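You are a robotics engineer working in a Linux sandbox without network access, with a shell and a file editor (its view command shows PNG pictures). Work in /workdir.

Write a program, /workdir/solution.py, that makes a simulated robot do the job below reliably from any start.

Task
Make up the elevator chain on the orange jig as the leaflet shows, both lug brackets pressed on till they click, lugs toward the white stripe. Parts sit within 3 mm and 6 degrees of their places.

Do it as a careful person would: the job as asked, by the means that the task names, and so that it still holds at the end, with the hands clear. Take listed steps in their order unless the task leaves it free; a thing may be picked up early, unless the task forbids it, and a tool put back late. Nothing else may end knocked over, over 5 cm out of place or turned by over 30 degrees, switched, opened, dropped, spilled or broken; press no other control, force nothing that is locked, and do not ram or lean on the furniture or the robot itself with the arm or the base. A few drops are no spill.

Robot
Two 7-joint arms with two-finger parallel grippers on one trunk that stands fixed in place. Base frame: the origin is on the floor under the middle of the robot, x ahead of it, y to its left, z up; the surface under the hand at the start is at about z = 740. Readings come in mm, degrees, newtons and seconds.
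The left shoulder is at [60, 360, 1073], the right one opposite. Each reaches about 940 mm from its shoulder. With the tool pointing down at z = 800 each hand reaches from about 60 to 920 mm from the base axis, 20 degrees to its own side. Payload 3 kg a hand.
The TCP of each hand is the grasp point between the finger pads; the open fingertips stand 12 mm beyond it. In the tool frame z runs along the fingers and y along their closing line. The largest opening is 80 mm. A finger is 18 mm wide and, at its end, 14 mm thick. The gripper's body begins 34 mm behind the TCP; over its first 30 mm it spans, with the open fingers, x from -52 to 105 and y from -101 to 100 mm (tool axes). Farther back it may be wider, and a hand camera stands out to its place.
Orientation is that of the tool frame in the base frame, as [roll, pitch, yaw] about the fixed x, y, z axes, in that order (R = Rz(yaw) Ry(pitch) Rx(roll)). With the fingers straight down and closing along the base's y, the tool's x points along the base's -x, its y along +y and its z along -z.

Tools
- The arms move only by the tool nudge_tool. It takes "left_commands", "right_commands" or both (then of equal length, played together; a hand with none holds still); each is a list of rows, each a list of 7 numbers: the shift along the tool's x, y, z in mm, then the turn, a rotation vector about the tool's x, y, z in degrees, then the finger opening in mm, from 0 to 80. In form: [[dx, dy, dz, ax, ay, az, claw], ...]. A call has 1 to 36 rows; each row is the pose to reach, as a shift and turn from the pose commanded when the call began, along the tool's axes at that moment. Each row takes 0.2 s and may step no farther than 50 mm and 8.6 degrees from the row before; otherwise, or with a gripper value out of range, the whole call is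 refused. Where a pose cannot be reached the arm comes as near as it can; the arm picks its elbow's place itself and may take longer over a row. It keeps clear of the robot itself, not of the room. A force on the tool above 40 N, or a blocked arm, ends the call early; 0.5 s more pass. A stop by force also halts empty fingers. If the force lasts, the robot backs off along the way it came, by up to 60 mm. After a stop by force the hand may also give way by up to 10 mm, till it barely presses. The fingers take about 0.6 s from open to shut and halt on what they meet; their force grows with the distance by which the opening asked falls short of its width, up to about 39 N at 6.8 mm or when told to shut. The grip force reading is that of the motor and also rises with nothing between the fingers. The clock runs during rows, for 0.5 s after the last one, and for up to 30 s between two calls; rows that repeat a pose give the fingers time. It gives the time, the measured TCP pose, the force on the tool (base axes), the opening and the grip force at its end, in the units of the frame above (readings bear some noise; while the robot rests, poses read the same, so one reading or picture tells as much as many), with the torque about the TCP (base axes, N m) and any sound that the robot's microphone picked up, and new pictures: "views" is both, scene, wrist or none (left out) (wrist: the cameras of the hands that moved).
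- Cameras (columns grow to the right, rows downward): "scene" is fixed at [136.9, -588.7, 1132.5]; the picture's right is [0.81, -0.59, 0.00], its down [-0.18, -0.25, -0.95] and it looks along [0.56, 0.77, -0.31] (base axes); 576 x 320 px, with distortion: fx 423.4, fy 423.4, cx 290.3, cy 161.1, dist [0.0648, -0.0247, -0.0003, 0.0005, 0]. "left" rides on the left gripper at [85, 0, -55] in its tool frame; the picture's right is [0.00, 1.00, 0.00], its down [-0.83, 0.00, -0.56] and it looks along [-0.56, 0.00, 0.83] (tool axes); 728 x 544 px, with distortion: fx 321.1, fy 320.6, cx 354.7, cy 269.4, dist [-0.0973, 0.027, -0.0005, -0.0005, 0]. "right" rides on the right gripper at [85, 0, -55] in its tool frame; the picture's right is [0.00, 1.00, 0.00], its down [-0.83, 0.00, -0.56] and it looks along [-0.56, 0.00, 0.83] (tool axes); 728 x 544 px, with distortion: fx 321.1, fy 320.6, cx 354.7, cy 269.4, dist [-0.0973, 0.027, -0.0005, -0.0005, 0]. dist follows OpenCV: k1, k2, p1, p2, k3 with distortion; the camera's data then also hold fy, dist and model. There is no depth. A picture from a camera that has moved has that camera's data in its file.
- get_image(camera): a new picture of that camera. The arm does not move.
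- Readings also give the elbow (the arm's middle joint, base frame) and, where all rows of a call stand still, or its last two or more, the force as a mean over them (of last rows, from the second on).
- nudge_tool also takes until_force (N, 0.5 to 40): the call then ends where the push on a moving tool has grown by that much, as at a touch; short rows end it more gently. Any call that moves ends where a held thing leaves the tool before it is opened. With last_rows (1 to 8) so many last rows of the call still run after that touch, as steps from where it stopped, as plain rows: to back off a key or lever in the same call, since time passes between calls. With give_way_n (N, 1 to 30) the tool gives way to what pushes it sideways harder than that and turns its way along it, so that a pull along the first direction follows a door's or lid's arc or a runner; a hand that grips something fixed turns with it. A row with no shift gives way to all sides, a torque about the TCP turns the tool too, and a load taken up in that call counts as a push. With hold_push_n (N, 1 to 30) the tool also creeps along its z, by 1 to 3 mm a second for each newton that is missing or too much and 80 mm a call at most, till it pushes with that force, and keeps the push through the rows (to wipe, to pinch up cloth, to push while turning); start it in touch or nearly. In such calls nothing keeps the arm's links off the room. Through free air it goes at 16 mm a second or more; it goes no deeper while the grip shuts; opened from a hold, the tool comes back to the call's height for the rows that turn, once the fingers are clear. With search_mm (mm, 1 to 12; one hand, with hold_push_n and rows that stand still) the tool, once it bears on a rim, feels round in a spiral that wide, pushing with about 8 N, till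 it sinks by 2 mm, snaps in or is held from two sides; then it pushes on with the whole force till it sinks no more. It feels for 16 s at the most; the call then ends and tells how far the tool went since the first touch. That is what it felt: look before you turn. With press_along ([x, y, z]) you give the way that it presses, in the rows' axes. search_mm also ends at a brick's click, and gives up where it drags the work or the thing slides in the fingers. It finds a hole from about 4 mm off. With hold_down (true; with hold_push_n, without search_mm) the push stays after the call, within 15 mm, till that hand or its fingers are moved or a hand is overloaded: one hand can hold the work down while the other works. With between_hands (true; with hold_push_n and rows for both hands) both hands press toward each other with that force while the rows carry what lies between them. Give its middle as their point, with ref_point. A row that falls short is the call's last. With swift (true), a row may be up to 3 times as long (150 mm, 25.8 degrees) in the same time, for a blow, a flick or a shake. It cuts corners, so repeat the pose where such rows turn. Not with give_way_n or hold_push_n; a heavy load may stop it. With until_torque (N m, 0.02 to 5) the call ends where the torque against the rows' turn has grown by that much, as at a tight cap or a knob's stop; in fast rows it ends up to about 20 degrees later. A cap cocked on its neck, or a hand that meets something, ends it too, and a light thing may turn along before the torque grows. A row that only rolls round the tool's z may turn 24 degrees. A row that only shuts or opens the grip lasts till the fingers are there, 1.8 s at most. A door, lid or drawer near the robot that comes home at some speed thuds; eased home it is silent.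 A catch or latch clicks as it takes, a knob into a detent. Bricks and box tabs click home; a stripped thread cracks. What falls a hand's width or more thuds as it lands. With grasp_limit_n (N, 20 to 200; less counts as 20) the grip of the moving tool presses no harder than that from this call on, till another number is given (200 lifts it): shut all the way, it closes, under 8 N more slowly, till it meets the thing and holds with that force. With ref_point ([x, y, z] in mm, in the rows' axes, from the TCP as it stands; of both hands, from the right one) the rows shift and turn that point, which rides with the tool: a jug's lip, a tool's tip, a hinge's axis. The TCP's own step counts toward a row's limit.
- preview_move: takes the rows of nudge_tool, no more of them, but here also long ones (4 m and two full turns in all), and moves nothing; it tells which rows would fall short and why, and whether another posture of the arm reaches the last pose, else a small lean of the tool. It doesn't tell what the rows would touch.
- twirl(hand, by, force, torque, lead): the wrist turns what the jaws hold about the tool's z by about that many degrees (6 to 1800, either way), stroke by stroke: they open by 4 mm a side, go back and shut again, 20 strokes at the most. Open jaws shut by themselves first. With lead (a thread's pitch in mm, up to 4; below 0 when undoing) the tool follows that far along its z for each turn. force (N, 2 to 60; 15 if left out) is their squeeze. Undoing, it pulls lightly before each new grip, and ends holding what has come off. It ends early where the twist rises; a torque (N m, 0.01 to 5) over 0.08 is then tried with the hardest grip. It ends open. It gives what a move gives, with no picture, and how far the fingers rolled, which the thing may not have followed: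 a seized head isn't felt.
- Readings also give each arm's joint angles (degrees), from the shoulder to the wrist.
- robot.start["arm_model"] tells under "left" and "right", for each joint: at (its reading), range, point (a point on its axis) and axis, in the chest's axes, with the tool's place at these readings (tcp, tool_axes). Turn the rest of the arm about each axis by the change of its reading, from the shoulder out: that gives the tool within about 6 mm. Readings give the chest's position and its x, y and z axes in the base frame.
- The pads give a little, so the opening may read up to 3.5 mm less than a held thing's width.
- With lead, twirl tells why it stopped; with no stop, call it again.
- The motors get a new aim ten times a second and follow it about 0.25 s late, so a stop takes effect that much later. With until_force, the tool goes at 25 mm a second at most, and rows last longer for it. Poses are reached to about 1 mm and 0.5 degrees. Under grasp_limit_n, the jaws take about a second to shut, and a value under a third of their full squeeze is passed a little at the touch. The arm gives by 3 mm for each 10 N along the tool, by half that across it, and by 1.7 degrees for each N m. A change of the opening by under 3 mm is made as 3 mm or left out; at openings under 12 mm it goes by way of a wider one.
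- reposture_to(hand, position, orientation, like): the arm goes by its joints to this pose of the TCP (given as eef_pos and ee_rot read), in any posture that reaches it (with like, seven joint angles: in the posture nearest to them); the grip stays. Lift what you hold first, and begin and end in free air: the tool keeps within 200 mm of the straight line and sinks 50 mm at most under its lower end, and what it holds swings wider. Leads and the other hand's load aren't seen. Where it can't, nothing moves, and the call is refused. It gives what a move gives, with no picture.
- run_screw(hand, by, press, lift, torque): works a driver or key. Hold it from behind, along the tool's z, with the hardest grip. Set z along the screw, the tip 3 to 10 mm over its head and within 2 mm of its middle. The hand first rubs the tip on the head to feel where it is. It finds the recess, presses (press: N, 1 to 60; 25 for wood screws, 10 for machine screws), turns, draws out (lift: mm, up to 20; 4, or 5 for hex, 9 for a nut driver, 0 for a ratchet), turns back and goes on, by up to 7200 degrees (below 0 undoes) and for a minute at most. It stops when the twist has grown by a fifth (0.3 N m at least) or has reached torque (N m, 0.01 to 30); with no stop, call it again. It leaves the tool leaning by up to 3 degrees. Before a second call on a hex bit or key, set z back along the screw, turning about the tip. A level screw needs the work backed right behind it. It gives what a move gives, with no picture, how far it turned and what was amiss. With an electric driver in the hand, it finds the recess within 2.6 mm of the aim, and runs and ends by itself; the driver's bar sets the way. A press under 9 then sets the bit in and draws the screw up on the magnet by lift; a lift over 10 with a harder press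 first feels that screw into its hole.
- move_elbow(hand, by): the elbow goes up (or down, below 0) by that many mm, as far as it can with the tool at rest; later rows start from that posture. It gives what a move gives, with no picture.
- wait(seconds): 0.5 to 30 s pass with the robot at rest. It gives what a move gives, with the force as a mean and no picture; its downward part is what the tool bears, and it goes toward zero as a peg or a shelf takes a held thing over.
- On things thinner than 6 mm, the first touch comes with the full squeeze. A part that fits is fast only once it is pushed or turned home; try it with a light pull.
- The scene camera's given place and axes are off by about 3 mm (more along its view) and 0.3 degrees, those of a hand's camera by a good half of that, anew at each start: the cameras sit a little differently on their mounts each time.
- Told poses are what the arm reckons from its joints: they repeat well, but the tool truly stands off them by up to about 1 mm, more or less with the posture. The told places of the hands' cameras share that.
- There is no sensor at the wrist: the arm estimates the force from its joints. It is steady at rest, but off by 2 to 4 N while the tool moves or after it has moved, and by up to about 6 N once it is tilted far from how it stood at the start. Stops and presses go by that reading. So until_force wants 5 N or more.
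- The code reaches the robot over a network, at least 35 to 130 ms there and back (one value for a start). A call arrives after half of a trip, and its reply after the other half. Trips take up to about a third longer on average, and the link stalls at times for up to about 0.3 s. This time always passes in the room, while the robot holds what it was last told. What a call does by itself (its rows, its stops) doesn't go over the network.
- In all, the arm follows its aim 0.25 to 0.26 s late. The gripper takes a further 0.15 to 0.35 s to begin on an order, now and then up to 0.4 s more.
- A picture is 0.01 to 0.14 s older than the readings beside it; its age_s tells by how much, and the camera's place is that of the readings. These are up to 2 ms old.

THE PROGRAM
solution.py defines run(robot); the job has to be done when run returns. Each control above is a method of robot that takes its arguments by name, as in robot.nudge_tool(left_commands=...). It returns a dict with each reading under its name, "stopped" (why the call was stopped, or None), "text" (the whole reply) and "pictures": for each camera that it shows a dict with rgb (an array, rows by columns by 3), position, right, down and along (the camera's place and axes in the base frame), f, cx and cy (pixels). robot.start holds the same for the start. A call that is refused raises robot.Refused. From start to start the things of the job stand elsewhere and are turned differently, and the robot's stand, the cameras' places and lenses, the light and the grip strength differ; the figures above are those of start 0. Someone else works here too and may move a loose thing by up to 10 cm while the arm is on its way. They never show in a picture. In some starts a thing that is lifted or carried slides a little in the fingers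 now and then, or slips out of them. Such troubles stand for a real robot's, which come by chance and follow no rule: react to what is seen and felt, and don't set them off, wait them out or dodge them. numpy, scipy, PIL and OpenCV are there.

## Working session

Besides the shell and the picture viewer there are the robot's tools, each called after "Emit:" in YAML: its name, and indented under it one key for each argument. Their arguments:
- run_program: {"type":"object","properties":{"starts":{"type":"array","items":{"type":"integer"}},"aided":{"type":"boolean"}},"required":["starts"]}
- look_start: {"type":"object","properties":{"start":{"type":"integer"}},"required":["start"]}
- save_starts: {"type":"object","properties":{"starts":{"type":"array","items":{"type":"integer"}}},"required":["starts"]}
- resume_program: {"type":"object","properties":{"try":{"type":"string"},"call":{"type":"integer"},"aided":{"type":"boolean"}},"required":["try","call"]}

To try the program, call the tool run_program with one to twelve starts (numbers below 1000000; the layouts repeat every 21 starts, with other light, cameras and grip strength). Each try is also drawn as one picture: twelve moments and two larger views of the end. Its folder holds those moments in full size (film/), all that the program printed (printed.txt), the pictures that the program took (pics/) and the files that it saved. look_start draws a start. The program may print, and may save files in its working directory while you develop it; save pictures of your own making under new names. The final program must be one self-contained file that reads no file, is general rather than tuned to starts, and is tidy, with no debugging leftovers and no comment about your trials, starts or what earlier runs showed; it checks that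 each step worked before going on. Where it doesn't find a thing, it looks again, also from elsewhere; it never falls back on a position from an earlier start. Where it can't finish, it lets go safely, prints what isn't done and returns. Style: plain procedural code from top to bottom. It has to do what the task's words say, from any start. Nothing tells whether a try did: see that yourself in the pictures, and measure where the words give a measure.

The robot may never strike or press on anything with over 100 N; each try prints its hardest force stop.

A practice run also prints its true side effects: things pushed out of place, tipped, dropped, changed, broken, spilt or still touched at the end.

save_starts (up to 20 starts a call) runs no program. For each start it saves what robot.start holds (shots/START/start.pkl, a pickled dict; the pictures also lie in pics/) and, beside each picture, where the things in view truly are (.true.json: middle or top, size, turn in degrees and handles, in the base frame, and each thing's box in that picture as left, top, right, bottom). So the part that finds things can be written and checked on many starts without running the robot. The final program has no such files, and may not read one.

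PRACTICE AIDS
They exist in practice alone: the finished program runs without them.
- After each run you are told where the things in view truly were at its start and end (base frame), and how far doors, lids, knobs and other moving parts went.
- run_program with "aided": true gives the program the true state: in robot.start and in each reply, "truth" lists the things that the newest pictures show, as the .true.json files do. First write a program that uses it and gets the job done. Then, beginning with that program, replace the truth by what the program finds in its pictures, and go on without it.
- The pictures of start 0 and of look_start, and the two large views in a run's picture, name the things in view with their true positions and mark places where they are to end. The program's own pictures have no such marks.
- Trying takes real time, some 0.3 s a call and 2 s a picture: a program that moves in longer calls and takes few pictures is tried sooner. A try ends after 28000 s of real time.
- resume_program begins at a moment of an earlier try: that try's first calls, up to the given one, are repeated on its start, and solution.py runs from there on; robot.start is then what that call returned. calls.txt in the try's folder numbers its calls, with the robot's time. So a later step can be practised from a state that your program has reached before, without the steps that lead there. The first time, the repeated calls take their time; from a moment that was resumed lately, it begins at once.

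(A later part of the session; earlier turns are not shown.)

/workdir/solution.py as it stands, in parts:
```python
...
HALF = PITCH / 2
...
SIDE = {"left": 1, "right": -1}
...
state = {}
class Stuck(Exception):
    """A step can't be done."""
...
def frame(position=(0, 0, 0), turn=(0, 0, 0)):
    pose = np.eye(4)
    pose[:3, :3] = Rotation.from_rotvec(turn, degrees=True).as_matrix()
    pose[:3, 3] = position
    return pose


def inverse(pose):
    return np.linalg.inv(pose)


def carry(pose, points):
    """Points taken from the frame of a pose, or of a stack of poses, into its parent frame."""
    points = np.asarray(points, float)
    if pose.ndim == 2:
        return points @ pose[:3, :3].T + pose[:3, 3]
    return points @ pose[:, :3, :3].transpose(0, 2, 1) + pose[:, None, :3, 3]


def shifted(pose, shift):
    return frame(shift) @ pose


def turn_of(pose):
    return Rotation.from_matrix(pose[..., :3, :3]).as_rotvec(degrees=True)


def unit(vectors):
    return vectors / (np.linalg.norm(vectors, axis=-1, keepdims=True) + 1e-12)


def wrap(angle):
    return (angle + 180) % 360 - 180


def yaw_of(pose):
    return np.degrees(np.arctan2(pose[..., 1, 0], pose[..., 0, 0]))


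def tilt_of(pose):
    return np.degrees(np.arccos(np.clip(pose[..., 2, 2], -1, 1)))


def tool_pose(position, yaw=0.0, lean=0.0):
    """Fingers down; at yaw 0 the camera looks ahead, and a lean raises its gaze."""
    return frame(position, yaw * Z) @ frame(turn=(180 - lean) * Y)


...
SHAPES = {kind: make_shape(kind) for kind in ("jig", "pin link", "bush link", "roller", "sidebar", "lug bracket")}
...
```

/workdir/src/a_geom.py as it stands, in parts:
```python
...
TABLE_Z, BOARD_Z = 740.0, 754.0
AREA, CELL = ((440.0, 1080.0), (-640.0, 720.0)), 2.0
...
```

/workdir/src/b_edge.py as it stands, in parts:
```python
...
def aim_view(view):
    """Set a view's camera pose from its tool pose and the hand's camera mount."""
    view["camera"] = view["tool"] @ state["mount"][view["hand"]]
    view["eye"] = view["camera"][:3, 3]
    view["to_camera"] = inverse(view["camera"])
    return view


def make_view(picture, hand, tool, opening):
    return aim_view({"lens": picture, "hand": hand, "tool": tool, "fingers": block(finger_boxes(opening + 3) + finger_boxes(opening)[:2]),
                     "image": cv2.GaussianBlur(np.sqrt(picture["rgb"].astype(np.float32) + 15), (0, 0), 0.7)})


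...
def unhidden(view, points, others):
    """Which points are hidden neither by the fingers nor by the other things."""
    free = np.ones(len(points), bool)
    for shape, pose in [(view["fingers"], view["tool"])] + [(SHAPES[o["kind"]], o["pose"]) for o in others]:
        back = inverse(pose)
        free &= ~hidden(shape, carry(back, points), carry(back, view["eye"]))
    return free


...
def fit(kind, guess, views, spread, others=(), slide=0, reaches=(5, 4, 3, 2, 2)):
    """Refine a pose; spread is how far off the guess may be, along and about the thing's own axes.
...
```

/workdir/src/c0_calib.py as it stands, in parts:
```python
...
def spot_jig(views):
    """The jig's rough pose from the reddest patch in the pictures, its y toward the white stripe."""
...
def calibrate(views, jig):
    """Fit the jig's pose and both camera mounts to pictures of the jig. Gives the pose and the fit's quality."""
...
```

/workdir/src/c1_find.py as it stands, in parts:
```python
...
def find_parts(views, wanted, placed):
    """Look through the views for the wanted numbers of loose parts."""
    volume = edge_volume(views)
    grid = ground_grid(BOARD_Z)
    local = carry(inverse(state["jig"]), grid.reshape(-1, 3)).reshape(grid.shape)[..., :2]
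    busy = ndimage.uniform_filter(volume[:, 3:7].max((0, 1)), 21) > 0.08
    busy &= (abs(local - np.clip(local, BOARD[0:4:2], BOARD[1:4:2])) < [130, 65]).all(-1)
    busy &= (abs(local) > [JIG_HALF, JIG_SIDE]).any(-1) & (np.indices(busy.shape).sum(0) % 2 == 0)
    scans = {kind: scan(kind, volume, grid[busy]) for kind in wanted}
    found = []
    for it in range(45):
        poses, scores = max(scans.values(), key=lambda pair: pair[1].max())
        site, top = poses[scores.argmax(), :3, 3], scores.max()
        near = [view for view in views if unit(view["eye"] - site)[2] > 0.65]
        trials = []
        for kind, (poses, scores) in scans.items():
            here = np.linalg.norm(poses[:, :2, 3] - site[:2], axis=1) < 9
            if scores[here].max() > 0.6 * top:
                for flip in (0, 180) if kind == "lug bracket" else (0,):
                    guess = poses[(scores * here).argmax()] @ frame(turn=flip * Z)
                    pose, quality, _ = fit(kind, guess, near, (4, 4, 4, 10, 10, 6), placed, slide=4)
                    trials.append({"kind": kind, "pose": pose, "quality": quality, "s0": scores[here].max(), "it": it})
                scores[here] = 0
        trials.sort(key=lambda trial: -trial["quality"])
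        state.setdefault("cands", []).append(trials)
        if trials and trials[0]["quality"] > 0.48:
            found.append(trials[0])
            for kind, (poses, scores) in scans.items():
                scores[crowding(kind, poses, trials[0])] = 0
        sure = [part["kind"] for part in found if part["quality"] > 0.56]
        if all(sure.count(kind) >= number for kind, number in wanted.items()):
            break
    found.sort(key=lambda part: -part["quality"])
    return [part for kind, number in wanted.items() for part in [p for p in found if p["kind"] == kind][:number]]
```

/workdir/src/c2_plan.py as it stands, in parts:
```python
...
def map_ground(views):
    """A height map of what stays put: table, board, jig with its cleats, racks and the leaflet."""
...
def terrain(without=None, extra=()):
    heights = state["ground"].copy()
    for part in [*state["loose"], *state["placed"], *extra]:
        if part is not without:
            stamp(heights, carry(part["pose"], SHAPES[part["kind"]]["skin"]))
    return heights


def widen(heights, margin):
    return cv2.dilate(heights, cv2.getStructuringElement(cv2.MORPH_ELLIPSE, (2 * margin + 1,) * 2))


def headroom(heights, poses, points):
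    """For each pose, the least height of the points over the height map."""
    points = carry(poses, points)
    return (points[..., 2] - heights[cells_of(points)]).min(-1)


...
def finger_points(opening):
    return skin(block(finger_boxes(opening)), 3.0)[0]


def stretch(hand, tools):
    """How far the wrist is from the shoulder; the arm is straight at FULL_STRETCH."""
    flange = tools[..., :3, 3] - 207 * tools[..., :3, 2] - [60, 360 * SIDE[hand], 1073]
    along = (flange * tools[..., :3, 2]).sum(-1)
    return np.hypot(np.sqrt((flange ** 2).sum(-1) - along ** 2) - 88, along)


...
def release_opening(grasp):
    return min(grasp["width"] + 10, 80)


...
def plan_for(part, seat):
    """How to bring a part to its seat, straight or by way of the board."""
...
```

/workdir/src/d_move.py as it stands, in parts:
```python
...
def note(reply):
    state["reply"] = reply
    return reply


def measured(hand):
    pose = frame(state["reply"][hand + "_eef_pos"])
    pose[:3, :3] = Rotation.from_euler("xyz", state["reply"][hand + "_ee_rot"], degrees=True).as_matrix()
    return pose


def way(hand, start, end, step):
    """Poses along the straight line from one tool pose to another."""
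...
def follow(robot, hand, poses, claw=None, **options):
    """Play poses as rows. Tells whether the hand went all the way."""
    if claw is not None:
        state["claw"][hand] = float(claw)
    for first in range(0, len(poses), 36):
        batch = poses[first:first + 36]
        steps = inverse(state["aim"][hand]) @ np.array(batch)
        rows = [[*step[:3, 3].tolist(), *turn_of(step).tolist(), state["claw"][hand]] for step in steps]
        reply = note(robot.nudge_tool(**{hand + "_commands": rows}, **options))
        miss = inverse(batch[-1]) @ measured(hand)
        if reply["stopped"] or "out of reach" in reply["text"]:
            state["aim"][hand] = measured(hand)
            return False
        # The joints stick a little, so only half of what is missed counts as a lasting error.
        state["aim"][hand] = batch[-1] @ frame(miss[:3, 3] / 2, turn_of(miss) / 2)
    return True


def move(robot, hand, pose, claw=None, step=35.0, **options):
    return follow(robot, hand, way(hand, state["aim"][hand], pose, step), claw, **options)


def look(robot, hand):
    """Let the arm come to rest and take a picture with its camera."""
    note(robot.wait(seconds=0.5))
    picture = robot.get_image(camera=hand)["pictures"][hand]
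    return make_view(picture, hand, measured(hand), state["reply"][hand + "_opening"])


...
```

```bash
cd /workdir; python3 - <<'E'
s=open('src/b_edge.py').read()
s=s.replace('''    return aim_view({"lens": picture, "hand": hand, "tool": tool, "fingers"''','''    return aim_view({"lens": picture, "hand": hand, "tool": tool, "held": [], "fingers"''')
s=s.replace('for o in others]:','for o in [*others, *view["held"]]]:')
open('src/b_edge.py','w').write(s)
s=open('src/c1_find.py').read()
s=s.replace(', "s0": scores[here].max(), "it": it','').replace('for it in range(45)','for _ in range(45)').replace('''        state.setdefault("cands", []).append(trials)
''','''        state.setdefault("cands", []).append(trials)  #D
''').replace('''                    pose, quality, _ = fit(kind, guess, near, (4, 4, 4, 10, 10, 6), placed, slide=4)
                    trials.append({"kind": kind, "pose": pose, "quality": quality})''','''                    pose, quality, count = fit(kind, guess, near, (4, 4, 4, 10, 10, 6), placed, slide=4)
                    trials.append({"kind": kind, "pose": pose, "quality": quality * min(count / 150, 1)})''')
open('src/c1_find.py','w').write(s)
s=open('src/d_move.py').read()
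a=s.index('def look(')
s=s[:a]+'''def settle(robot, hand, pose):
    """Bring the hand to a nearby pose as exactly as it will go. Gives the distance that is left."""
    for _ in range(4):
        move(robot, hand, pose, step=12.0)
        miss = inverse(pose) @ measured(hand)
        if np.linalg.norm(miss[:3, 3]) < 0.25 and np.linalg.norm(turn_of(miss)) < 0.25:
            break
    log("settle", _, miss[:3, 3], turn_of(miss))  #D
    return np.linalg.norm(miss[:3, 3])


def grip_to(robot, hand, opening):
    follow(robot, hand, [state["aim"][hand]], opening)


def hand_points(hand):
    """Points on the hand and on what it holds, in the tool frame."""
    points = [BODY, finger_points(round(state["claw"][hand]))]
    if state["held"]:
        part, inside = state["held"]
        points += [carry(inside, SHAPES[part["kind"]]["skin"][::12]), finger_points(round(state["reply"][hand + "_opening"]))]
    return np.vstack(points)


def drawn_in(hand, pose):
    """The pose moved toward the shoulder, to where the hand can turn freely."""
    outward = (pose[:3, 3] - [60, 360 * SIDE[hand], 0]) * [1, 1, 0]
    return shifted(pose, -unit(outward) * max(np.linalg.norm(outward) - 735, 0))


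def travel(robot, hand, target, claw=None, gap=10.0):
    """Go over the top of everything to a pose, or to the lowest free place above it."""
    stops = [state["aim"][hand], target]
    if np.linalg.norm(turn_of(inverse(stops[0]) @ target)) > 15:
        stops[1:1] = [drawn_in(hand, stop) for stop in stops]
    heights, points = widen(terrain(state["held"] and state["held"][0]), 7), hand_points(hand)
    if claw is not None:
        points = np.vstack([points, finger_points(round(claw))])
    path = np.array([stops[0]] + [pose for a, b in zip(stops, stops[1:]) for pose in way(hand, a, b, 8.0)])
    floors = path[:, 2, 3] + gap - headroom(heights, path, points)
    high = [shifted(stop, max(floors.max() - stop[2, 3], 0) * Z) for stop in stops]
    rise = way(hand, stops[0], high[0], 15.0)
    cruise = [pose for a, b in zip(high, high[1:]) for pose in way(hand, a, b, 30.0)]
    sink = way(hand, high[-1], shifted(target, max(floors[-1] - target[2, 3], 0) * Z), 20.0)
    if claw is not None and claw != state["claw"][hand]:
        return follow(robot, hand, rise) and follow(robot, hand, cruise + sink, claw)
    return follow(robot, hand, rise + cruise + sink)


def take_turn(robot, hand):
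    """Put the other hand out of this one's way."""
    for other in SIDE:
        if other != hand:
            park(robot, other)


def park(robot, hand):
    rest = tool_pose([480, 430 * SIDE[hand], 1000])
    if np.linalg.norm(state["aim"][hand][:3, 3] - rest[:3, 3]) > 20:
        travel(robot, hand, rest, 80, gap=40)


def look(robot, hand):
    """Let the arm come to rest and take a picture with its camera."""
    note(robot.wait(seconds=0.5))
    picture = robot.get_image(camera=hand)["pictures"][hand]
    return make_view(picture, hand, measured(hand), state["reply"][hand + "_opening"])


def begin(robot):
    note(robot.start)
    ground = np.full([int(b - a) for a, b in AREA], BOARD_Z + 60, np.float32)
    state.update(aim={}, claw={}, mount={}, held=None, loose=[], placed=[], ground=ground)
    for hand in SIDE:
        picture = robot.start["pictures"][hand]
        camera = frame(picture["position"])
        camera[:3, :3] = Rotation.from_matrix(np.transpose([picture["right"], picture["down"], picture["along"]])).as_matrix()
        state["aim"][hand], state["claw"][hand] = measured(hand), 80.0
        state["mount"][hand] = inverse(measured(hand)) @ camera


'''
s=s.replace('''        if reply["stopped"] or "out of reach" in reply["text"]:
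''','''        if reply["stopped"] or "out of reach" in reply["text"]:
            log("stop", hand, reply["stopped"], "out of reach" in reply["text"], miss[:3, 3], reply[hand + "_ft_force"])  #D
''')
open('src/d_move.py','w').write(s)
E
cat > src/e_job.py <<'E'
# ---------------------------------------------------------------- looking round
# The leaflet's steps: each kind of part, its places along the jig in half pitches, the height
# of its underside there, and the height at which it first meets what it goes onto.

STEPS = [("pin link", (-2, 2), 12.0, 16.0), ("bush link", (-4, 0, 4), 16.0, 51.0), ("roller", (-5, -3, -1, 1, 3, 5), 20.0, 51.0),
         ("sidebar", (-4, 0, 4), 39.0, 51.0), ("lug bracket", (-2, 2), 43.0, 51.0)]


def sweep(robot, number):
    """Pictures of the whole work place from above; each number gives other viewpoints."""
    views = []
    for hand, ys in (("left", (480, 360, 240, 120, 0)), ("right", (-40, -160, -280, -400))):
        take_turn(robot, hand)
        for k, y in enumerate(ys):
            x = 720 + (-55, 55, 0)[(k + number) % (2 if number < 2 else 3)]
            travel(robot, hand, drawn_in(hand, tool_pose([x, y + 40 * (number % 3 == 1), 940], -90 * SIDE[hand], -15)), 80)
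            views.append(look(robot, hand))
    return views


def find_jig(robot):
    """Find the jig and set up the cameras on it. Gives the pictures of the work place."""
    views = []
    for number in range(3):
        views += sweep(robot, number)
        jig = spot_jig(views)
        if jig is None:
            continue
        near = []
        for hand in ("right", "left"):
            take_turn(robot, hand)
            side = SIDE[hand]
            for yaw, lean, shift in ((-90, 0, 0), (-45, -15, 35), (0, 20, 0), (90, 0, 0)):
                place = jig[:3, 3] + [-shift, side * (150 + shift), 90]
                travel(robot, hand, tool_pose(place, side * yaw, lean), 80)
                near.append(look(robot, hand))
        state["jig"], quality = calibrate(views + near, jig)
        log("jig", show(state["jig"]), quality)  #D
        if quality > 0.6:
            return views
    raise Stuck("the jig was not found")


def survey(robot, views=()):
    """Find all the parts that are not yet on the jig, looking from elsewhere while any is missing."""
    wanted = {kind: len(places) - sum(part["kind"] == kind for part in state["placed"]) for kind, places, _, _ in STEPS}
    views = list(views)
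    for number in range(3):
        if number or not views:
            views += sweep(robot, number)
        state["loose"] = find_parts(views, wanted, state["placed"])
        log("survey", [(p["kind"], p["pose"][:3, 3].round(), round(tilt_of(p["pose"])), round(p["quality"], 2)) for p in state["loose"]])  #D
        if sum(part["quality"] > 0.52 for part in state["loose"]) == sum(wanted.values()):
            break
    return views


def look_twice(robot, hand, pose, claw=None):
    """Two pictures from either side of a pose, or None if the hand lost its load on the way."""
    views = []
    for side in (-1, 1):
        travel(robot, hand, pose @ frame(26 * side * Y), claw)
        if state["held"] and not holding(hand):
            return None
        views.append(look(robot, hand))
    return views


def neighbours(part):
    others = state["loose"] + state["placed"]
    return [other for other in others if other is not part and np.linalg.norm(other["pose"][:3, 3] - part["pose"][:3, 3]) < 130]


def measure(part, views):
    """Bring a part's pose up to date. Tells whether it is there."""
    pose, quality, count = fit(part["kind"], part["pose"], views, (3, 3, 3, 6, 6, 6), neighbours(part), slide=12)
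    log("measure", part["kind"], show(pose), "moved", pose[:3, 3] - part["pose"][:3, 3], round(quality, 2), count, truth_of(part["kind"], pose))  #D
    if quality < 0.4 or count < 60:
        return False
    if part["kind"] == "roller":
        pose = pose @ frame(turn=-turn_of(inverse(part["pose"]) @ pose)[2] * Z)
    part["pose"] = pose
    return True


# ---------------------------------------------------------------- handling one part

def holding(hand):
    return state["reply"][hand + "_opening"] > 0.5 * state["width"] - 1.0


def pick(robot, part, plan):
    """Take a part as planned. Tells whether the hand has it."""
    hand = plan["hand"]
    take_turn(robot, hand)
    if not measure(part, look_twice(robot, hand, part["pose"] @ plan["grip"] @ frame(-50 * Z), 80)):
        return False
    tool = part["pose"] @ plan["grip"]
    travel(robot, hand, tool, plan["opening"], gap=6)
    above = state["aim"][hand][2, 3] - tool[2, 3]
    settle(robot, hand, shifted(tool, above * Z))
    move(robot, hand, tool, step=5.0, until_force=8)
    short = measured(hand)[2, 3] - tool[2, 3]
    log("down", (inverse(tool) @ measured(hand))[:3, 3], "stretch", stretch(hand, tool))  #D
    if short > 2.0:
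        return False
    grip_to(robot, hand, 0)
    state["width"] = plan["width"]
    log("grip", state["reply"][hand + "_opening"], state["reply"][hand + "_finger_force"], state["reply"][hand + "_ft_force"])  #D
    if not -4.5 < state["reply"][hand + "_opening"] - plan["width"] < 2.5 or not holding(hand):
        grip_to(robot, hand, plan["opening"])
        return False
    state["held"] = part, inverse(measured(hand)) @ part["pose"]
    return True


def measure_in_hand(views):
    """Bring the held part's pose in the hand up to date. Tells whether the pictures show it."""
    part, inside = state["held"]
    own = [aim_view(dict(view, tool=np.eye(4))) for view in views]
    pose, quality, count = fit(part["kind"], inside, own, (2, 2, 2, 5, 5, 5), slide=10)
    log("in hand", (inverse(inside) @ pose)[:3, 3], turn_of(inverse(inside) @ pose), round(quality, 2), count)  #D
    if quality < 0.35:
        return False
    state["held"] = part, pose
    for view in views:
        view["held"] = [{"kind": part["kind"], "pose": view["tool"] @ pose}]
    return True


def exact_seat(kind, seat, views):
    """The pose in which the part goes onto its pins or bushes, as the pictures show those."""
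    jig = {"kind": "jig", "pose": state["jig"]}
    bearers = [part for part in state["placed"] if part["kind"] == ("bush link" if kind in ("roller", "sidebar") else "pin link")]
    posts = [(part, x) for part in bearers for x in (-HALF, HALF)]
    if kind in ("pin link", "bush link"):
        posts += [(jig, x * HALF) for x in ((-5, 5) if kind == "bush link" else (-3, -1, 1, 3))]
    holes = carry(seat, [[0, 0, 0]] if kind == "roller" else [-HALF * X, HALF * X])
    seen, fitted = [], {}
    for hole in holes:
        part, x = min(posts, key=lambda post: np.linalg.norm((carry(post[0]["pose"], post[1] * X) - hole)[:2]))
        if id(part) not in fitted:
            others = [other for other in state["placed"] if other is not part]
            pose, quality, count = fit(part["kind"], part["pose"], views, (1, 1, 0.2, 0.1, 0.1, 1), others, slide=4, reaches=(3, 3, 2, 2))
            log("bearer", part["kind"], pose[:3, 3] - part["pose"][:3, 3], round(wrap(yaw_of(pose) - yaw_of(part["pose"])), 2), round(quality, 2), count)  #D
            fitted[id(part)] = pose if quality > 0.3 else part["pose"]
        seen.append(carry(fitted[id(part)], x * X))
    along = seen[-1] - seen[0] if len(seen) > 1 else seat[:3, 0]
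    log("span", np.linalg.norm(along))  #D
    return frame([*np.mean(seen, 0)[:2], seat[2, 3]], np.degrees(np.arctan2(along[1], along[0])) * Z)


def lower(robot, hand, tool, force=7):
    """Go straight down to a little below a pose, till something is touched. Gives the height left."""
    move(robot, hand, shifted(tool, -1.5 * Z), step=3.0, until_force=force)
    return measured(hand)[2, 3] - tool[2, 3]


def push(robot, hand, force, rows, **options):
    """Press straight down for a while."""
    down = (measured(hand)[:3, :3].T @ -Z).tolist()
    still = [[0, 0, 0, 0, 0, 0, state["claw"][hand]]] * rows
    reply = note(robot.nudge_tool(**{hand + "_commands": still}, hold_push_n=force, press_along=down, **options))
    state["aim"][hand] = measured(hand)
    log("push", force, options, measured(hand)[:3, 3], reply["text"][:420])  #D
    return reply


def let_go(robot, hand, plan):
    grip_to(robot, hand, release_opening(plan))
    state["held"] = None


def put_on_jig(robot, part, plan, entry):
    """Bring the held part onto its seat. Tells whether it got there."""
    hand, kind, seat = plan["hand"], part["kind"], plan["goal"]
    for attempt in range(3):
        hover = shifted(seat, (state["jig"][2, 3] + entry + 20 - seat[2, 3]) * Z) @ inverse(state["held"][1])
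        views = look_twice(robot, hand, hover)
        if views is None or not measure_in_hand(views):
            return False
        goal = exact_seat(kind, seat, views)
        tool = goal @ inverse(state["held"][1])
        above = state["jig"][2, 3] + entry + 2.5 - seat[2, 3]
        travel(robot, hand, shifted(tool, above * Z), gap=4)
        settle(robot, hand, shifted(tool, (above - 8 * (kind in ("roller", "sidebar"))) * Z))
        left = lower(robot, hand, tool)
        log("lowered", kind, round(left, 2), (measured(hand) @ inverse(tool))[:3, :3].trace(), measured(hand)[:3, 3] - tool[:3, 3], state["reply"][hand + "_ft_force"], "stretch", stretch(hand, tool))  #D
        if kind == "lug bracket":
            push(robot, hand, 30, 12)
        elif left > 1.5:
            push(robot, hand, 8, 5, search_mm=3)
            lower(robot, hand, tool)
        left = measured(hand)[2, 3] - tool[2, 3]
        log("left", left)  #D
        if left < 1.5:
            part["pose"] = goal
            let_go(robot, hand, plan)
            return True
    return False


def put_on_board(robot, part, plan):
    """Lay the held part down on the board."""
    hand = plan["hand"]
    travel(robot, hand, shifted(plan["release"] @ inverse(state["held"][1]), 25 * Z))
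    if not holding(hand) or not measure_in_hand([look(robot, hand)]):
        return False
    tool = plan["release"] @ inverse(state["held"][1])
    travel(robot, hand, tool, gap=6)
    log("board", lower(robot, hand, tool))  #D
    part["pose"] = plan["goal"]
    let_go(robot, hand, plan)
    return True


def seat_of(place, height):
    return state["jig"] @ frame([place * HALF, 0, height])


def run(robot):
    begin(robot)
    views = survey(robot, find_jig(robot))
    map_ground(views)
    checkpoint()  #D
    for kind, places, height, entry in STEPS:
        parts = sorted([part for part in state["loose"] if part["kind"] == kind], key=lambda part: -part["pose"][1, 3])
        for part, place in zip(parts, places):
            for attempt in range(4):
                plan = plan_for(part, seat_of(place, height))
                log("PLAN", kind, place, show(part["pose"]), {k: v for k, v in plan.items() if k not in ("grip", "goal", "release")})  #D
                if plan["cost"] == np.inf or not pick(robot, part, plan):
                    print("pick failed", kind, place)
                    return
                if not plan["seated"]:
                    if not put_on_board(robot, part, plan):
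                        print("staging failed", kind, place)
                        return
                    continue
                if not put_on_jig(robot, part, plan, entry):
                    print("seating failed", kind, place)
                    return
                travel(robot, plan["hand"], state["aim"][plan["hand"]] @ frame(-40 * Z), 80)
                goal = part["pose"]
                measure(part, [look(robot, plan["hand"])])
                part["pose"] = goal
                state["loose"] = [other for other in state["loose"] if other is not part]
                state["placed"].append(part)
                checkpoint()  #D
                break
    for hand in SIDE:
        park(robot, hand)
E
cat > dev/rec.py <<'E'

# ---- dev recorder
import pickle, time
np.set_printoptions(suppress=True, precision=2, linewidth=250, legacy='1.25')
_n=[0,0]; _t0=time.time(); _log=open('log.txt','w')
def show(T): return f"{T[:3,3]} y{yaw_of(T):.1f} t{tilt_of(T):.1f}"
def log(*a):
    print(f"{state['reply'].get('clock',0):.0f}", *[round(float(x),2) if isinstance(x,(float,np.floating)) else x for x in a], file=_log, flush=True)
_KIND={'chain roller':'roller','inner sidebar':'sidebar'}
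def truth_of(kind,pose):
    T=[t for t in (state.get('truth') or []) if _KIND.get(t['name'],t['name'])==kind]
    if not T: return ''
    c=carry(pose,SHAPES[kind]['middle']); t=min(T,key=lambda t:np.linalg.norm(c-t['centre'])); return f"TRUTH {t['centre']} y{t['yaw']} t{t['tilt']} d{c-t['centre']}"
_look=look
def look(robot, hand):
    v=_look(robot,hand); state['truth']=note(robot.wait(seconds=0.5)).get('truth') if robot.start.get('truth') else None
    pickle.dump(dict(lens={k:x for k,x in v['lens'].items() if k!='rgb'},png=cv2.imencode('.png',v['lens']['rgb'])[1].tobytes(),hand=hand,tool=v['tool'],opening=state['reply'][hand+'_opening'],mount=state['mount'][hand].copy(),truth=state['truth'],clock=state['reply']['clock'],
      loose=state['loose'],placed=state['placed'],held=state['held'],jig=state.get('jig')),open(f'v{_n[0]:03d}.pkl','wb'))
    log('view',_n[0]); _n[0]+=1
    return v
def checkpoint():
    pickle.dump({k:x for k,x in state.items() if k not in('reply','cands','ground','truth')},open(f'c{_n[1]:02d}.pkl','wb'))
    if not _n[1]: np.savez_compressed('ground.npz',g=state['ground'])
    log('CHECKPOINT',_n[1],'real',round(time.time()-_t0)); _n[1]+=1
E
cat > build.sh <<'E'
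#!/bin/bash
cd /workdir
if [ "$1" = final ]; then cat src/[a-z]*.py | grep -v '  #D$' > solution.py; else cat src/[a-z]*.py dev/rec.py $1 > solution.py; fi
python3 -c "import ast;ast.parse(open('solution.py').read())" && wc -l solution.py
E
chmod +x build.sh; ./build.sh; sed -i 's/^np.set_printoptions.*/&\ndef log(*a): pass\ndef truth_of(*a): return ""/' dev/off.py
```

```text
1182 solution.py
```

Emit:
run_program:
  starts: [2,19]
  aided: true

```text
start 2: the program ran to its end; ended at 608 s after 460 calls; force stops 0; side effects: none; picture: runs/008_start2/film.png
truly, at the start (base frame, mm): pin link middle [860.0, 385.0, 773.0], turned 42.0 degrees; pin link middle [763.0, 310.0, 773.0], turned -90.0 degrees; bush link middle [704.0, 310.0, 768.0], turned -90.0 degrees; inner sidebar middle [704.0, -230.0, 768.0], turned -90.0 degrees; bush link middle [622.0, 392.0, 768.0], turned -13.0 degrees; inner sidebar middle [648.0, -230.0, 768.0], turned -90.0 degrees; bush link middle [847.0, 285.0, 768.0], turned -179.0 degrees; inner sidebar middle [690.0, -100.0, 768.0], turned -90.0 degrees; chain roller middle [588.0, 230.0, 763.0], turned 178.0 degrees; chain roller middle [595.0, 293.0, 763.0], turned 88.0 degrees; chain roller middle [844.0, 211.0, 763.0], turned -38.0 degrees; chain roller middle [840.0, 111.0, 763.0], turned 10.0 degrees; chain roller middle [566.0, -253.0, 763.0], turned -99.0 degrees; chain roller middle [553.0, 150.0, 758.0], turned 72.0 degrees; lug bracket middle [825.0, -230.0, 781.0], turned -90.0 degrees; lug bracket middle [763.0, -230.0, 781.0], turned -90.0 degrees
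truly, at the end (base frame, mm): pin link middle [771.0, 103.0, 785.0], turned 90.0 degrees; pin link middle [770.0, -24.0, 785.0], turned -90.0 degrees; bush link middle [770.0, 40.0, 784.0], turned -91.0 degrees; inner sidebar middle [704.0, -230.0, 768.0], turned -90.0 degrees; bush link middle [770.0, 167.0, 784.0], turned -90.0 degrees; inner sidebar middle [648.0, -230.0, 768.0], turned -90.0 degrees; bush link middle [770.0, -87.0, 784.0], turned 90.0 degrees; inner sidebar middle [690.0, -100.0, 768.0], turned -90.0 degrees; chain roller middle [770.0, 135.0, 783.0], turned -63.0 degrees; chain roller middle [770.0, 199.0, 783.0], turned -151.0 degrees; chain roller middle [771.0, 71.0, 783.0], turned 6.0 degrees; chain roller middle [770.0, -56.0, 783.0], turned -19.0 degrees; chain roller middle [771.0, -119.0, 783.0], turned 22.0 degrees; chain roller middle [770.0, 8.0, 783.0], turned -141.0 degrees; lug bracket middle [825.0, -230.0, 781.0], turned -90.0 degrees; lug bracket middle [763.0, -230.0, 781.0], turned -90.0 degrees
pick failed sidebar -4

start 19: the program ran to its end; ended at 957 s after 727 calls; force stops 0; side effects: ch lug1 is still touched; picture: runs/008_start19/film.png
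truly, at the start (base frame, mm): pin link middle [831.0, 335.0, 773.0], turned 101.0 degrees; pin link middle [557.0, 293.0, 772.0], turned -139.0 degrees; bush link middle [704.0, 310.0, 768.0], turned -90.0 degrees; inner sidebar middle [704.0, -230.0, 768.0], turned -90.0 degrees; bush link middle [652.0, 310.0, 768.0], turned -90.0 degrees; inner sidebar middle [648.0, -230.0, 768.0], turned -90.0 degrees; bush link middle [673.0, 162.0, 768.0], turned -3.0 degrees; inner sidebar middle [690.0, -100.0, 768.0], turned -90.0 degrees; chain roller middle [552.0, -78.0, 757.0], turned -159.0 degrees; chain roller middle [844.0, 169.0, 763.0], turned 96.0 degrees; chain roller middle [545.0, 98.0, 749.0], turned -29.0 degrees; chain roller middle [837.0, -97.0, 763.0], turned 3.0 degrees; chain roller middle [632.0, -129.0, 763.0], turned -18.0 degrees; chain roller middle [552.0, -164.0, 757.0], turned -121.0 degrees; lug bracket middle [825.0, -230.0, 781.0], turned -90.0 degrees; lug bracket middle [763.0, -230.0, 781.0], turned -90.0 degrees
truly, at the end (base frame, mm): pin link middle [780.0, 104.0, 785.0], turned 91.0 degrees; pin link middle [782.0, -22.0, 785.0], turned 91.0 degrees; bush link middle [781.0, 41.0, 784.0], turned -89.0 degrees; inner sidebar middle [783.0, -86.0, 795.0], turned -89.0 degrees; bush link middle [779.0, 168.0, 784.0], turned -88.0 degrees; inner sidebar middle [782.0, 41.0, 795.0], turned -89.0 degrees; bush link middle [783.0, -86.0, 784.0], turned 90.0 degrees; inner sidebar middle [779.0, 167.0, 795.0], turned -88.0 degrees; chain roller middle [781.0, 73.0, 783.0], turned 19.0 degrees; chain roller middle [778.0, 199.0, 783.0], turned 115.0 degrees; chain roller middle [780.0, 136.0, 783.0], turned 167.0 degrees; chain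 roller middle [783.0, 10.0, 783.0], turned 4.0 degrees; chain roller middle [783.0, -54.0, 783.0], turned 148.0 degrees; chain roller middle [783.0, -118.0, 783.0], turned 24.0 degrees; lug bracket middle [780.0, 104.0, 813.0], turned -89.0 degrees; lug bracket middle [772.0, -22.0, 820.0], turned -90.0 degrees
seating failed lug bracket 2
```

```bash
cd /workdir; grep -v -e ' view ' -e 'survey' runs/008_start2/log.txt | cut -c1-210 | head -75; echo ...; grep -v -e ' view ' runs/008_start2/log.txt | tail -8 | cut -c1-250
```

```text
104 jig [770.28  39.7  753.98] y-90.0 t0.0 0.86
104 CHECKPOINT 0 real 147
104 PLAN pin link -2 [860.08 384.8  754.18] y41.7 t0.3 {'hand': 'left', 'lean': 15, 'width': 73.0, 'opening': 80.0, 'cost': 2.5883676780653944, 'seated': True}
136 measure pin link [860.08 384.96 754.13] y41.9 t0.6 moved [ 0.    0.15 -0.06] 0.71 434 TRUTH [860.0, 385.0, 773.0] y42.0 t0 d[-0.05  0.09  0.03]
141 settle 3 [-0.13 -0.69  0.3 ] [-0.17  0.07  0.34]
143 down [0.22 0.07 0.6 ] stretch 686.72
144 grip 72.7 29.1 [1.8, -1.1, -1.4]
156 in hand [ 0.2  -0.52 -0.11] [ 0.13  0.16 -0.35] 0.66 402
156 bearer jig [-0.11 -0.2   0.28] 0.11 0.72 637
156 span 63.5
160 settle 2 [-0.15  0.15  0.11] [ 0.12 -0.03 -0.05]
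161 lowered pin link 0.63 3.0 [ 0.87 -0.15  0.63] [1.5, 0.1, 1.3] stretch 626.3
161 left 0.63
167 measure pin link [770.29 102.7  766.13] y90.2 t0.6 moved [ 0.25 -0.3   0.15] 0.66 216 TRUTH [771.0, 103.0, 785.0] y90.0 t0 d[-0.89 -0.26  0.03]
167 CHECKPOINT 1 real 237
167 PLAN pin link 2 [763.11 310.01 754.08] y90.2 t0.5 {'hand': 'left', 'lean': 15, 'width': 73.0, 'opening': 80.0, 'cost': 2.3480161847230594, 'seated': True}
178 measure pin link [762.87 309.77 754.25] y90.0 t0.6 moved [-0.24 -0.24  0.17] 0.74 432 TRUTH [763.0, 310.0, 773.0] y-90.0 t0 d[-0.32 -0.2   0.15]
182 settle 3 [-0.43 -0.11  0.19] [ 0.12 -0.13 -0.36]
184 down [-0.25  0.19 -0.28] stretch 575.43
186 grip 72.7 28.7 [3.6, -0.7, -1.3]
196 in hand [-0.21  0.61 -0.17] [-0.26 -0.13  0.2 ] 0.69 402
196 bearer jig [-0.25  0.15  0.22] 0.02 0.79 588
196 span 63.5
200 settle 3 [ 0.03 -0.02  0.21] [-0.08 -0.13 -0.07]
201 lowered pin link 0.29 3.0 [ 0.23 -0.32  0.29] [1.7, 0.3, 2.3] stretch 682.43
201 left 0.29
206 measure pin link [770.43 -23.99 766.24] y89.6 t0.6 moved [ 0.38 -0.34  0.26] 0.68 217 TRUTH [771.0, -24.0, 785.0] y-90.0 t0 d[-0.74  0.08  0.14]
206 CHECKPOINT 2 real 303
206 PLAN bush link -4 [622.06 391.75 754.35] y167.2 t0.5 {'hand': 'left', 'lean': 0, 'width': 29.0, 'opening': 49.0, 'cost': 0.00023777519025336823, 'seated': True}
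222 measure bush link [622.13 391.89 754.23] y167.2 t0.1 moved [ 0.07  0.13 -0.12] 0.69 530 TRUTH [622.0, 392.0, 768.0] y-13.0 t0 d[ 0.11 -0.14 -0.42]
227 settle 3 [ 0.89  0.25 -0.04] [-0.27  0.14 -0.05]
228 down [-0.4  -0.48 -0.47] stretch 485.01
230 grip 28.6 29.5 [1.5, 0.5, -1.6]
240 in hand [-0.28  0.06  0.19] [ 0.18 -0.14 -0.1 ] 0.62 448
240 bearer pin link [ 0.78 -0.25 -0.  ] 0.19 0.79 106
240 bearer jig [-0.06 -0.23 -0.11] -0.02 0.84 495
240 span 64.89
244 settle 3 [ 0.36 -0.71  0.16] [-0.15 -0.01  0.31]
247 lowered bush link 0.34 3.0 [ 0.29 -0.14  0.34] [1.8, 1.5, 0.7] stretch 653.71
247 left 0.34
252 measure bush link [770.88 166.38 770.04] y90.8 t0.2 moved [0.42 0.02 0.06] 0.72 226 TRUTH [771.0, 166.0, 784.0] y-89.0 t0 d[-0.06  0.39 -0.61]
252 CHECKPOINT 3 real 388
252 PLAN bush link 0 [704.22 309.86 754.25] y90.1 t0.4 {'hand': 'left', 'lean': 0, 'width': 29.0, 'opening': 49.0, 'cost': 1.0158449828487577, 'seated': True}
264 measure bush link [704.22 310.03 754.22] y90.0 t0.2 moved [ 0.    0.17 -0.04] 0.68 532 TRUTH [704.0, 310.0, 768.0] y-90.0 t0 d[ 0.26  0.   -0.43]
269 settle 3 [-0.2  -0.46 -0.23] [ 0.04 -0.2   0.04]
270 down [-0.4   0.04 -0.29] stretch 567.48
271 grip 28.6 29.1 [1.0, -0.7, -0.4]
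280 in hand [-0.16  0.14  0.32] [ 0.04 -0.01 -0.02] 0.62 450
280 bearer pin link [ 0.64 -0.46 -0.03] -0.23 0.71 106
280 bearer pin link [ 0.74 -0.23 -0.21] -0.04 0.65 305
280 span 63.38
283 settle 0 [ 0.21  0.11 -0.05] [0.09 0.11 0.07]
286 stop left stopped in row 14 (left hand): the force on the tool changed by as much as was asked; the commanded pose now lies on the row's line, as far along as the tool got False [-0.18  0.01 -1.95] [0.9, -0
286 lowered bush link 0.45 3.0 [ 0.01 -0.19  0.45] [0.9, -0.2, -2.6] stretch 697.45
286 left 0.45
292 measure bush link [770.8   39.15 770.52] y89.9 t0.3 moved [-0.01 -0.18  0.54] 0.71 208 TRUTH [771.0, 39.0, 784.0] y-90.0 t0 d[-0.14  0.17 -0.13]
292 CHECKPOINT 4 real 461
292 PLAN bush link 4 [847.26 284.98 754.22] y1.1 t0.6 {'hand': 'left', 'lean': 20, 'width': 15.0, 'opening': 35.0, 'cost': 3.446398892175891, 'seated': True}
305 measure bush link [846.95 284.44 754.36] y1.1 t0.2 moved [-0.31 -0.54  0.14] 0.72 498 TRUTH [847.0, 285.0, 768.0] y-179.0 t0 d[-0.02 -0.61 -0.29]
311 settle 3 [ 0.04 -0.56 -0.04] [-0.05  0.14  0.07]
312 down [ 0.34 -0.15  0.27] stretch 638.18
313 grip 14.5 29.3 [3.7, -0.1, 1.6]
324 in hand [-0.18  0.56  0.15] [2.98 0.12 0.42] 0.62 298
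324 bearer pin link [ 0.33 -0.35  0.3 ] -0.16 0.58 322
324 bearer jig [ 0.09 -0.22 -0.07] -0.09 0.87 491
324 span 64.71
329 settle 3 [ 0.1  0.9 -0.3] [ 0.03 -0.07  0.16]
333 stop left stopped in row 14 (left hand): the force on the tool changed by as much as was asked; the commanded pose now lies on the row's line, as far along as the tool got False [-0.83 -0.06 -2.8 ] [0.8, -1
333 lowered bush link 1.41 3.0 [-0.02  0.13  1.41] [0.8, -1.1, 0.4] stretch 688.86
333 left 1.41
339 measure bush link [769.92 -87.46 770.38] y-89.8 t0.2 moved [-0.28  0.04  0.4 ] 0.69 241 TRUTH [770.0, -88.0, 784.0] y90.0 t0 d[-0.12  0.54 -0.27]
339 CHECKPOINT 5 real 541
339 PLAN roller -5 [595.15 292.97 754.5 ] y-1.8 t1.4 {'hand': 'left', 'lean': 0, 'width': 39.7, 'opening': 59.7, 'cost': 0.0022725988691191384, 'seated': True}
352 measure roller [594.96 292.62 753.95] y7.5 t1.1 moved [-0.19 -0.35 -0.55] 0.76 281 TRUTH [595.0, 293.0, 763.0] y88.0 t0 d[ 0.12 -0.33 -0.05]
357 settle 3 [ 0.25  0.37 -0.05] [-0.16  0.19  0.04]
...
596 bearer bush link [-0.04  0.16  0.19] -0.16 0.77 369
596 span 1.0
600 settle 3 [0.17 0.   0.27] [ 0.07  0.02 -0.03]
602 lowered roller 0.43 3.0 [-0.23 -0.03  0.43] [-0.7, 1.6, 3.3] stretch 665.38
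602 left 0.43
608 measure roller [ 769.93 -118.85  773.85] y118.0 t1.2 moved [-0.05  0.25 -0.13] 0.8 114 TRUTH [771.0, -119.0, 783.0] y22.0 t0 d[-0.88  0.14 -0.15]
608 CHECKPOINT 11 real 997
608 PLAN sidebar -4 [ 690.14 -100.26  765.73] y90.0 t1.5 {'cost': inf, 'seated': True}
```

View /workdir/runs/008_start19/film.png

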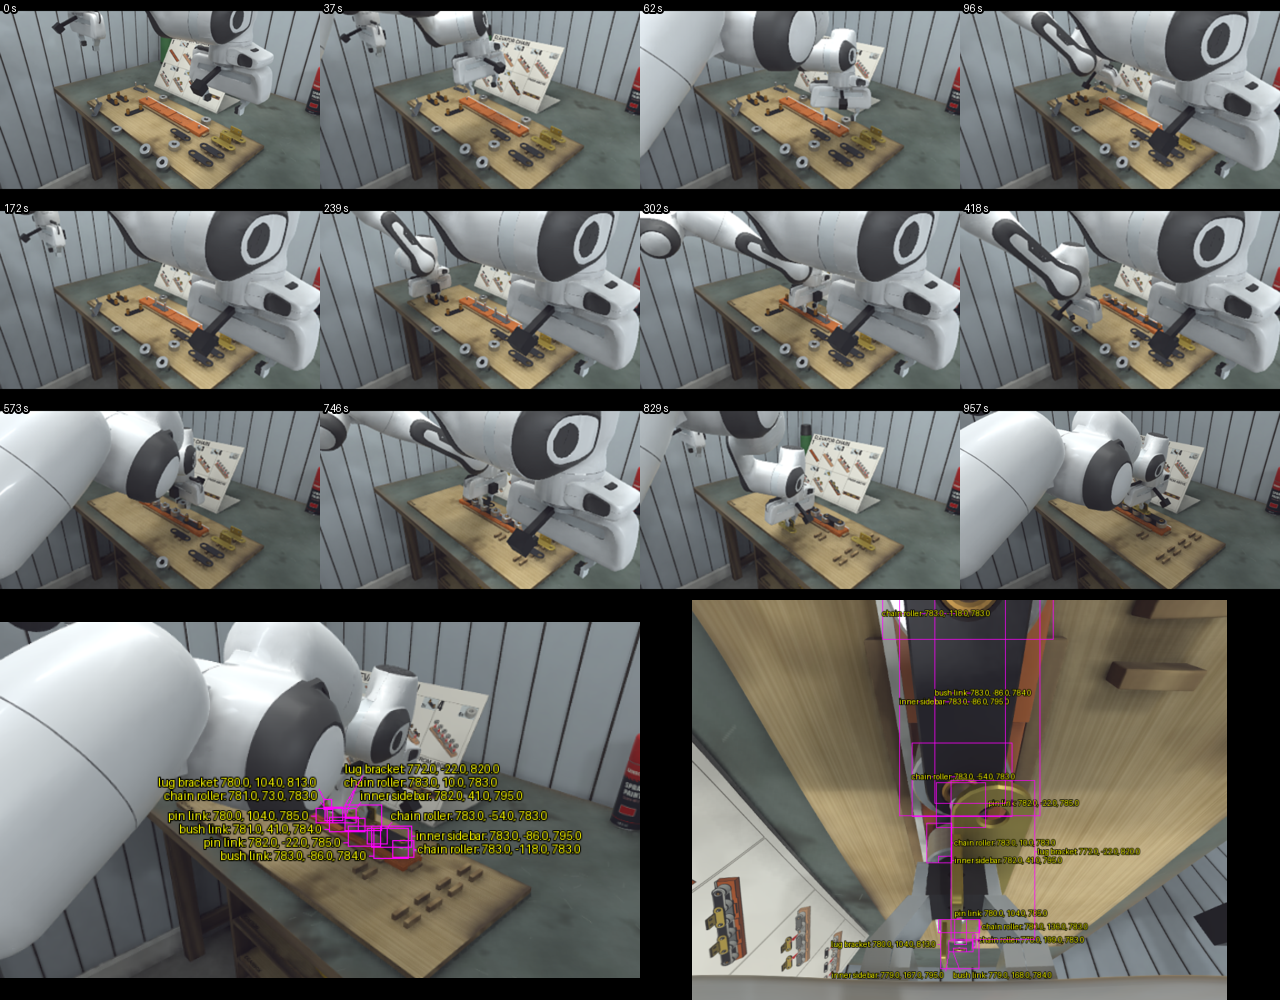

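```bash
cd /workdir; grep -v -e ' view ' -e survey runs/008_start19/log.txt | sed -n '/PLAN sidebar/,$p' | grep -v -e settle -e CHECK -e span | cut -c1-330 | sed 's/stopped in row.*got//' | head -90; grep -h 'lowered' runs/008_start*/log.txt | awk '{print $3,$4,$5}' | tr '\n' ';'
```

```text
636 PLAN sidebar -4 [ 689.75 -100.24  766.04] y89.9 t0.7 {'hand': 'left', 'lean': 5, 'width': 29.0, 'opening': 49.0, 'cost': 0.8320165536492692, 'seated': True}
653 measure sidebar [ 689.63 -100.01  766.55] y89.9 t1.8 moved [-0.13  0.23  0.51] 0.65 424 TRUTH [690.0, -100.0, 768.0] y-90.0 t0 d[-0.44 -0.02  0.55]
660 down [-0.16 -0.61  0.08] stretch 682.99
661 grip 28.2 38.0 [-1.1, -0.6, 0.9]
671 in hand [ 0.32  0.33 -0.32] [1.48 0.41 0.16] 0.62 324
671 bearer bush link [ 0.4  -0.43  0.04] -0.01 0.76 138
676 stop left  False [-0.4   0.89 -4.5 ] [-0.8, -0.6, 0.3]
676 lowered sidebar 3.03 3.0 [ 0.77 -0.04  3.03] [-0.8, -0.6, 0.3] stretch 642.11
682 push 8 {'search_mm': 3} [768.2 167.3 807.1] clock: 681.8
left_eef_pos: [768.2, 167.3, 807.1]
left_ee_rot: [177.8, 4.8, 89.3]
left_ft_force: [2.9, -1.1, 0.5]
left_mean force: [-1.68, -0.89, 7.97]
left_wrist_torque: [-0.01, 0.14, 0.03]
left_opening: 28.2
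left_finger_force: 37.6
left_joint angles: [37.1, 56.0, -30.0, 80.2, 38.0, 50.4, -96.1]
left_elbow: [326.1, 210.8, 1189.9]
right_eef_pos: [481.1, -430.6, 999.6]
right_ee_rot: [180.0, 0.1, -179.8]
right_ft_force:
683 stop left  False [-0.48 -0.88 -1.83] [-0.3, 0.9, 0.8]
683 left 0.33
689 measure sidebar [769.75 166.63 792.42] y90.3 t2.1 moved [-0.82  0.07 -0.56] 0.73 129 TRUTH [770.0, 166.0, 795.0] y-90.0 t0 d[-0.22  0.7  -0.58]
689 PLAN sidebar 0 [ 647.84 -230.44  766.5 ] y90.0 t0.9 {'hand': 'right', 'lean': 0, 'width': 29.0, 'opening': 40.0, 'cost': 1.091958623406025, 'seated': False}
704 measure sidebar [ 647.66 -230.29  766.18] y89.9 t0.2 moved [-0.18  0.14 -0.31] 0.67 424 TRUTH [648.0, -230.0, 768.0] y-90.0 t0 d[-0.33 -0.29  0.18]
710 down [ 0.13 -0.3   0.18] stretch 521.9
711 grip 28.2 38.0 [-1.0, -0.8, 0.5]
716 in hand [-0.2  -0.24  0.15] [-0.35 -0.14  0.07] 0.65 163
718 board 0.44
719 PLAN sidebar 0 [620.02  -0.23 753.99] y90.0 t0.0 {'hand': 'left', 'lean': 0, 'width': 29.0, 'opening': 49.0, 'cost': 0.7911052864547805, 'seated': True}
736 measure sidebar [620.98   0.26 754.34] y89.9 t0.5 moved [0.96 0.49 0.34] 0.67 423 TRUTH [621.0, 0.0, 756.0] y-90.0 t0 d[-0.03  0.24  0.34]
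742 down [ 0.35  0.25 -0.06] stretch 587.43
743 grip 28.2 38.2 [1.1, 0.5, 0.7]
751 in hand [-0.2  -0.25 -0.17] [0.54 0.7  0.13] 0.58 326
751 bearer bush link [-0.63 -0.26  0.03] 0.16 0.67 99
757 lowered sidebar 0.18 3.0 [ 0.39 -0.05  0.18] [-0.9, 0.9, 5.0] stretch 691.88
757 left 0.18
763 measure sidebar [769.72  39.34 792.95] y89.8 t2.9 moved [ 0.19 -0.11 -0.03] 0.71 138 TRUTH [770.0, 40.0, 795.0] y-90.0 t0 d[-0.18 -0.64 -0.05]
763 PLAN sidebar 4 [ 703.77 -230.46  766.5 ] y90.0 t2.1 {'hand': 'right', 'lean': 0, 'width': 29.0, 'opening': 40.0, 'cost': 1.808626781281623, 'seated': True}
778 measure sidebar [ 703.65 -230.3   766.16] y90.0 t0.1 moved [-0.13  0.16 -0.34] 0.66 421 TRUTH [704.0, -230.0, 768.0] y-90.0 t0 d[-0.35 -0.3   0.16]
784 down [ 1.13 -0.05 -0.24] stretch 575.41
785 grip 28.2 38.2 [0.3, -0.6, 0.1]
794 in hand [ 0.04  0.2  -0.  ] [-0.32 -0.22  0.14] 0.6 324
794 bearer bush link [-0.22 -0.16  0.04] 0.46 0.74 127
799 lowered sidebar 0.38 3.0 [0.43 0.32 0.38] [-1.5, -0.4, 4.6] stretch 674.86
799 left 0.38
805 measure sidebar [770.25 -87.71 792.55] y90.2 t1.2 moved [ 0.4   0.09 -0.43] 0.71 139 TRUTH [771.0, -88.0, 795.0] y-90.0 t0 d[-0.72  0.26 -0.45]
805 PLAN lug bracket -2 [ 824.84 -230.13  765.83] y-90.0 t0.5 {'hand': 'right', 'lean': 5, 'width': 4.0, 'opening': 24.0, 'cost': 2.108961512177658, 'seated': False}
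810 stop right None True [-12.22   8.64   0.06] [0.1, -1.2, 0.8]
816 measure lug bracket [ 824.8  -230.69  766.23] y-90.1 t0.3 moved [-0.04 -0.56  0.4 ] 0.6 436 TRUTH [825.0, -230.0, 781.0] y-90.0 t0 d[-0.25 -0.73 -0.02]
824 down [ 0.26  0.28 -0.11] stretch 701.27
825 grip 3.7 37.7 [1.4, -1.6, 1.2]
831 in hand [ 0.15 -0.53  0.28] [ 0.3  -0.02  0.11] 0.65 157
834 board 0.53
835 PLAN lug bracket -2 [620.02  -0.23 753.99] y-90.0 t0.0 {'hand': 'left', 'lean': 0, 'width': 4.0, 'opening': 24.0, 'cost': 0.09518907228708368, 'seated': True}
852 measure lug bracket [621.03   0.85 753.59] y-89.9 t0.5 moved [ 1.01  1.08 -0.4 ] 0.63 458 TRUTH [621.0, 1.0, 769.0] y-90.0 t0 d[ 0.01 -0.02 -0.66]
859 down [-0.14  0.04 -1.29] stretch 595.11
860 grip 3.7 37.8 [0.3, -0.8, 0.5]
868 in hand [0.27 0.37 0.29] [ 0.33 -0.98  0.44] 0.65 300
868 bearer pin link [-0.52 -0.25  0.05] 0.15 0.72 82
874 lowered lug bracket 2.18 3.0 [0.51 0.09 2.18] [-1.5, -0.1, 5.3] stretch 683.41
877 push 30 {} [783.9 102.6 815.2] clock: 877.3
left_eef_pos: [783.9, 102.6, 815.2]
left_ee_rot: [-179.8, -0.6, 89.8]
left_ft_force: [-8.2, 2.4, 28.1]
left_mean force: [-7.6, 2.32, 25.77]
left_wrist_torque: [-0.14, 0.05, 0.04]
left_opening: 3.7
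left_finger_force: 38.2
left_joint angles: [37.3, 64.3, -29.8, 61.7, 30.1, 61.5, -82.6]
left_elbow: [336.1, 201.2, 1145.0]
right_eef_pos: [479.3, -429.5, 1000.8]
right_ee_rot: [-179.8, 0.3, -179.8]
right_ft_for
877 left 0.58
884 measure lug bracket [770.8  103.33 797.6 ] y-89.9 t0.9 moved [1.33 0.21 0.62] 0.61 180 TRUTH [771.0, 103.0, 813.0] y-90.0 t0 d[-0.33  0.53 -0.65]
884 PLAN lug bracket 2 [ 762.75 -230.22  766.02] y-90.0 t0.5 {'hand': 'right', 'lean': 10, 'width': 4.0, 'opening': 24.0, 'cost': 1.5225494397800239, 'seated': True}
899 measure lug bracket [ 762.76 -230.6   766.08] y-90.1 t0.3 moved [ 0.   -0.38  0.05] 0.6 424 TRUTH [763.0, -230.0, 781.0] y-90.0 t0 d[-0.28 -0.68 -0.17]
905 down [ 0.19 -0.04 -0.97] stretch 638.47
907 grip 3.7 37.6 [1.1, -1.2, 2.6]
916 in hand [0.14 0.64 1.02] [ 0.51 -0.07  0.12] 0.64 326
916 bearer pin link [-0.1  -0.43  0.02] -0.19 0.73 95
922 stop right  False [-0.6  -0.11 -4.62] [1.7, -1.0, 2.0]
922 lowered lug bracket 3.15 3.0 [ 0.16 -0.21  3.15] [1.7, -1.0, 2.0] stretch 698.32
925 push 30 {} [784.3 -25.  816.9] clock: 925.0
left_eef_pos: [479.2, 429.6, 997.5]
left_ee_rot: [179.8, 0.2, 179.9]
left_ft_force: [0.7, 0.6, -0.6]
left_mean force: [0.59, 0.51, -0.71]
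pin link 0.35;pin link 0.25;bush link 0.55;bush link 0.48;bush link 0.72;roller 0.41 3.0;roller 0.7 3.0;roller 0.63 3.0;roller 0.9 3.0;roller 0.39 3.0;roller 0.54 3.0;sidebar 3.03 3.0;sidebar 0.18 3.0;sidebar 0.38 3.0;lug bracket 2.18;lug bracket 3.15;lug bracket 8.61;lug bracket 8.21;pin link 0.63;pin link 0.29;bush link 0.34;bush link 0.45;bush link 1.41;roller 0.52 3.0;roller 0.32 3.0;roller 0.8 3.0;roller 0.49 3.0;roller 0.27 3.0;roller 0.43 3.0;
```

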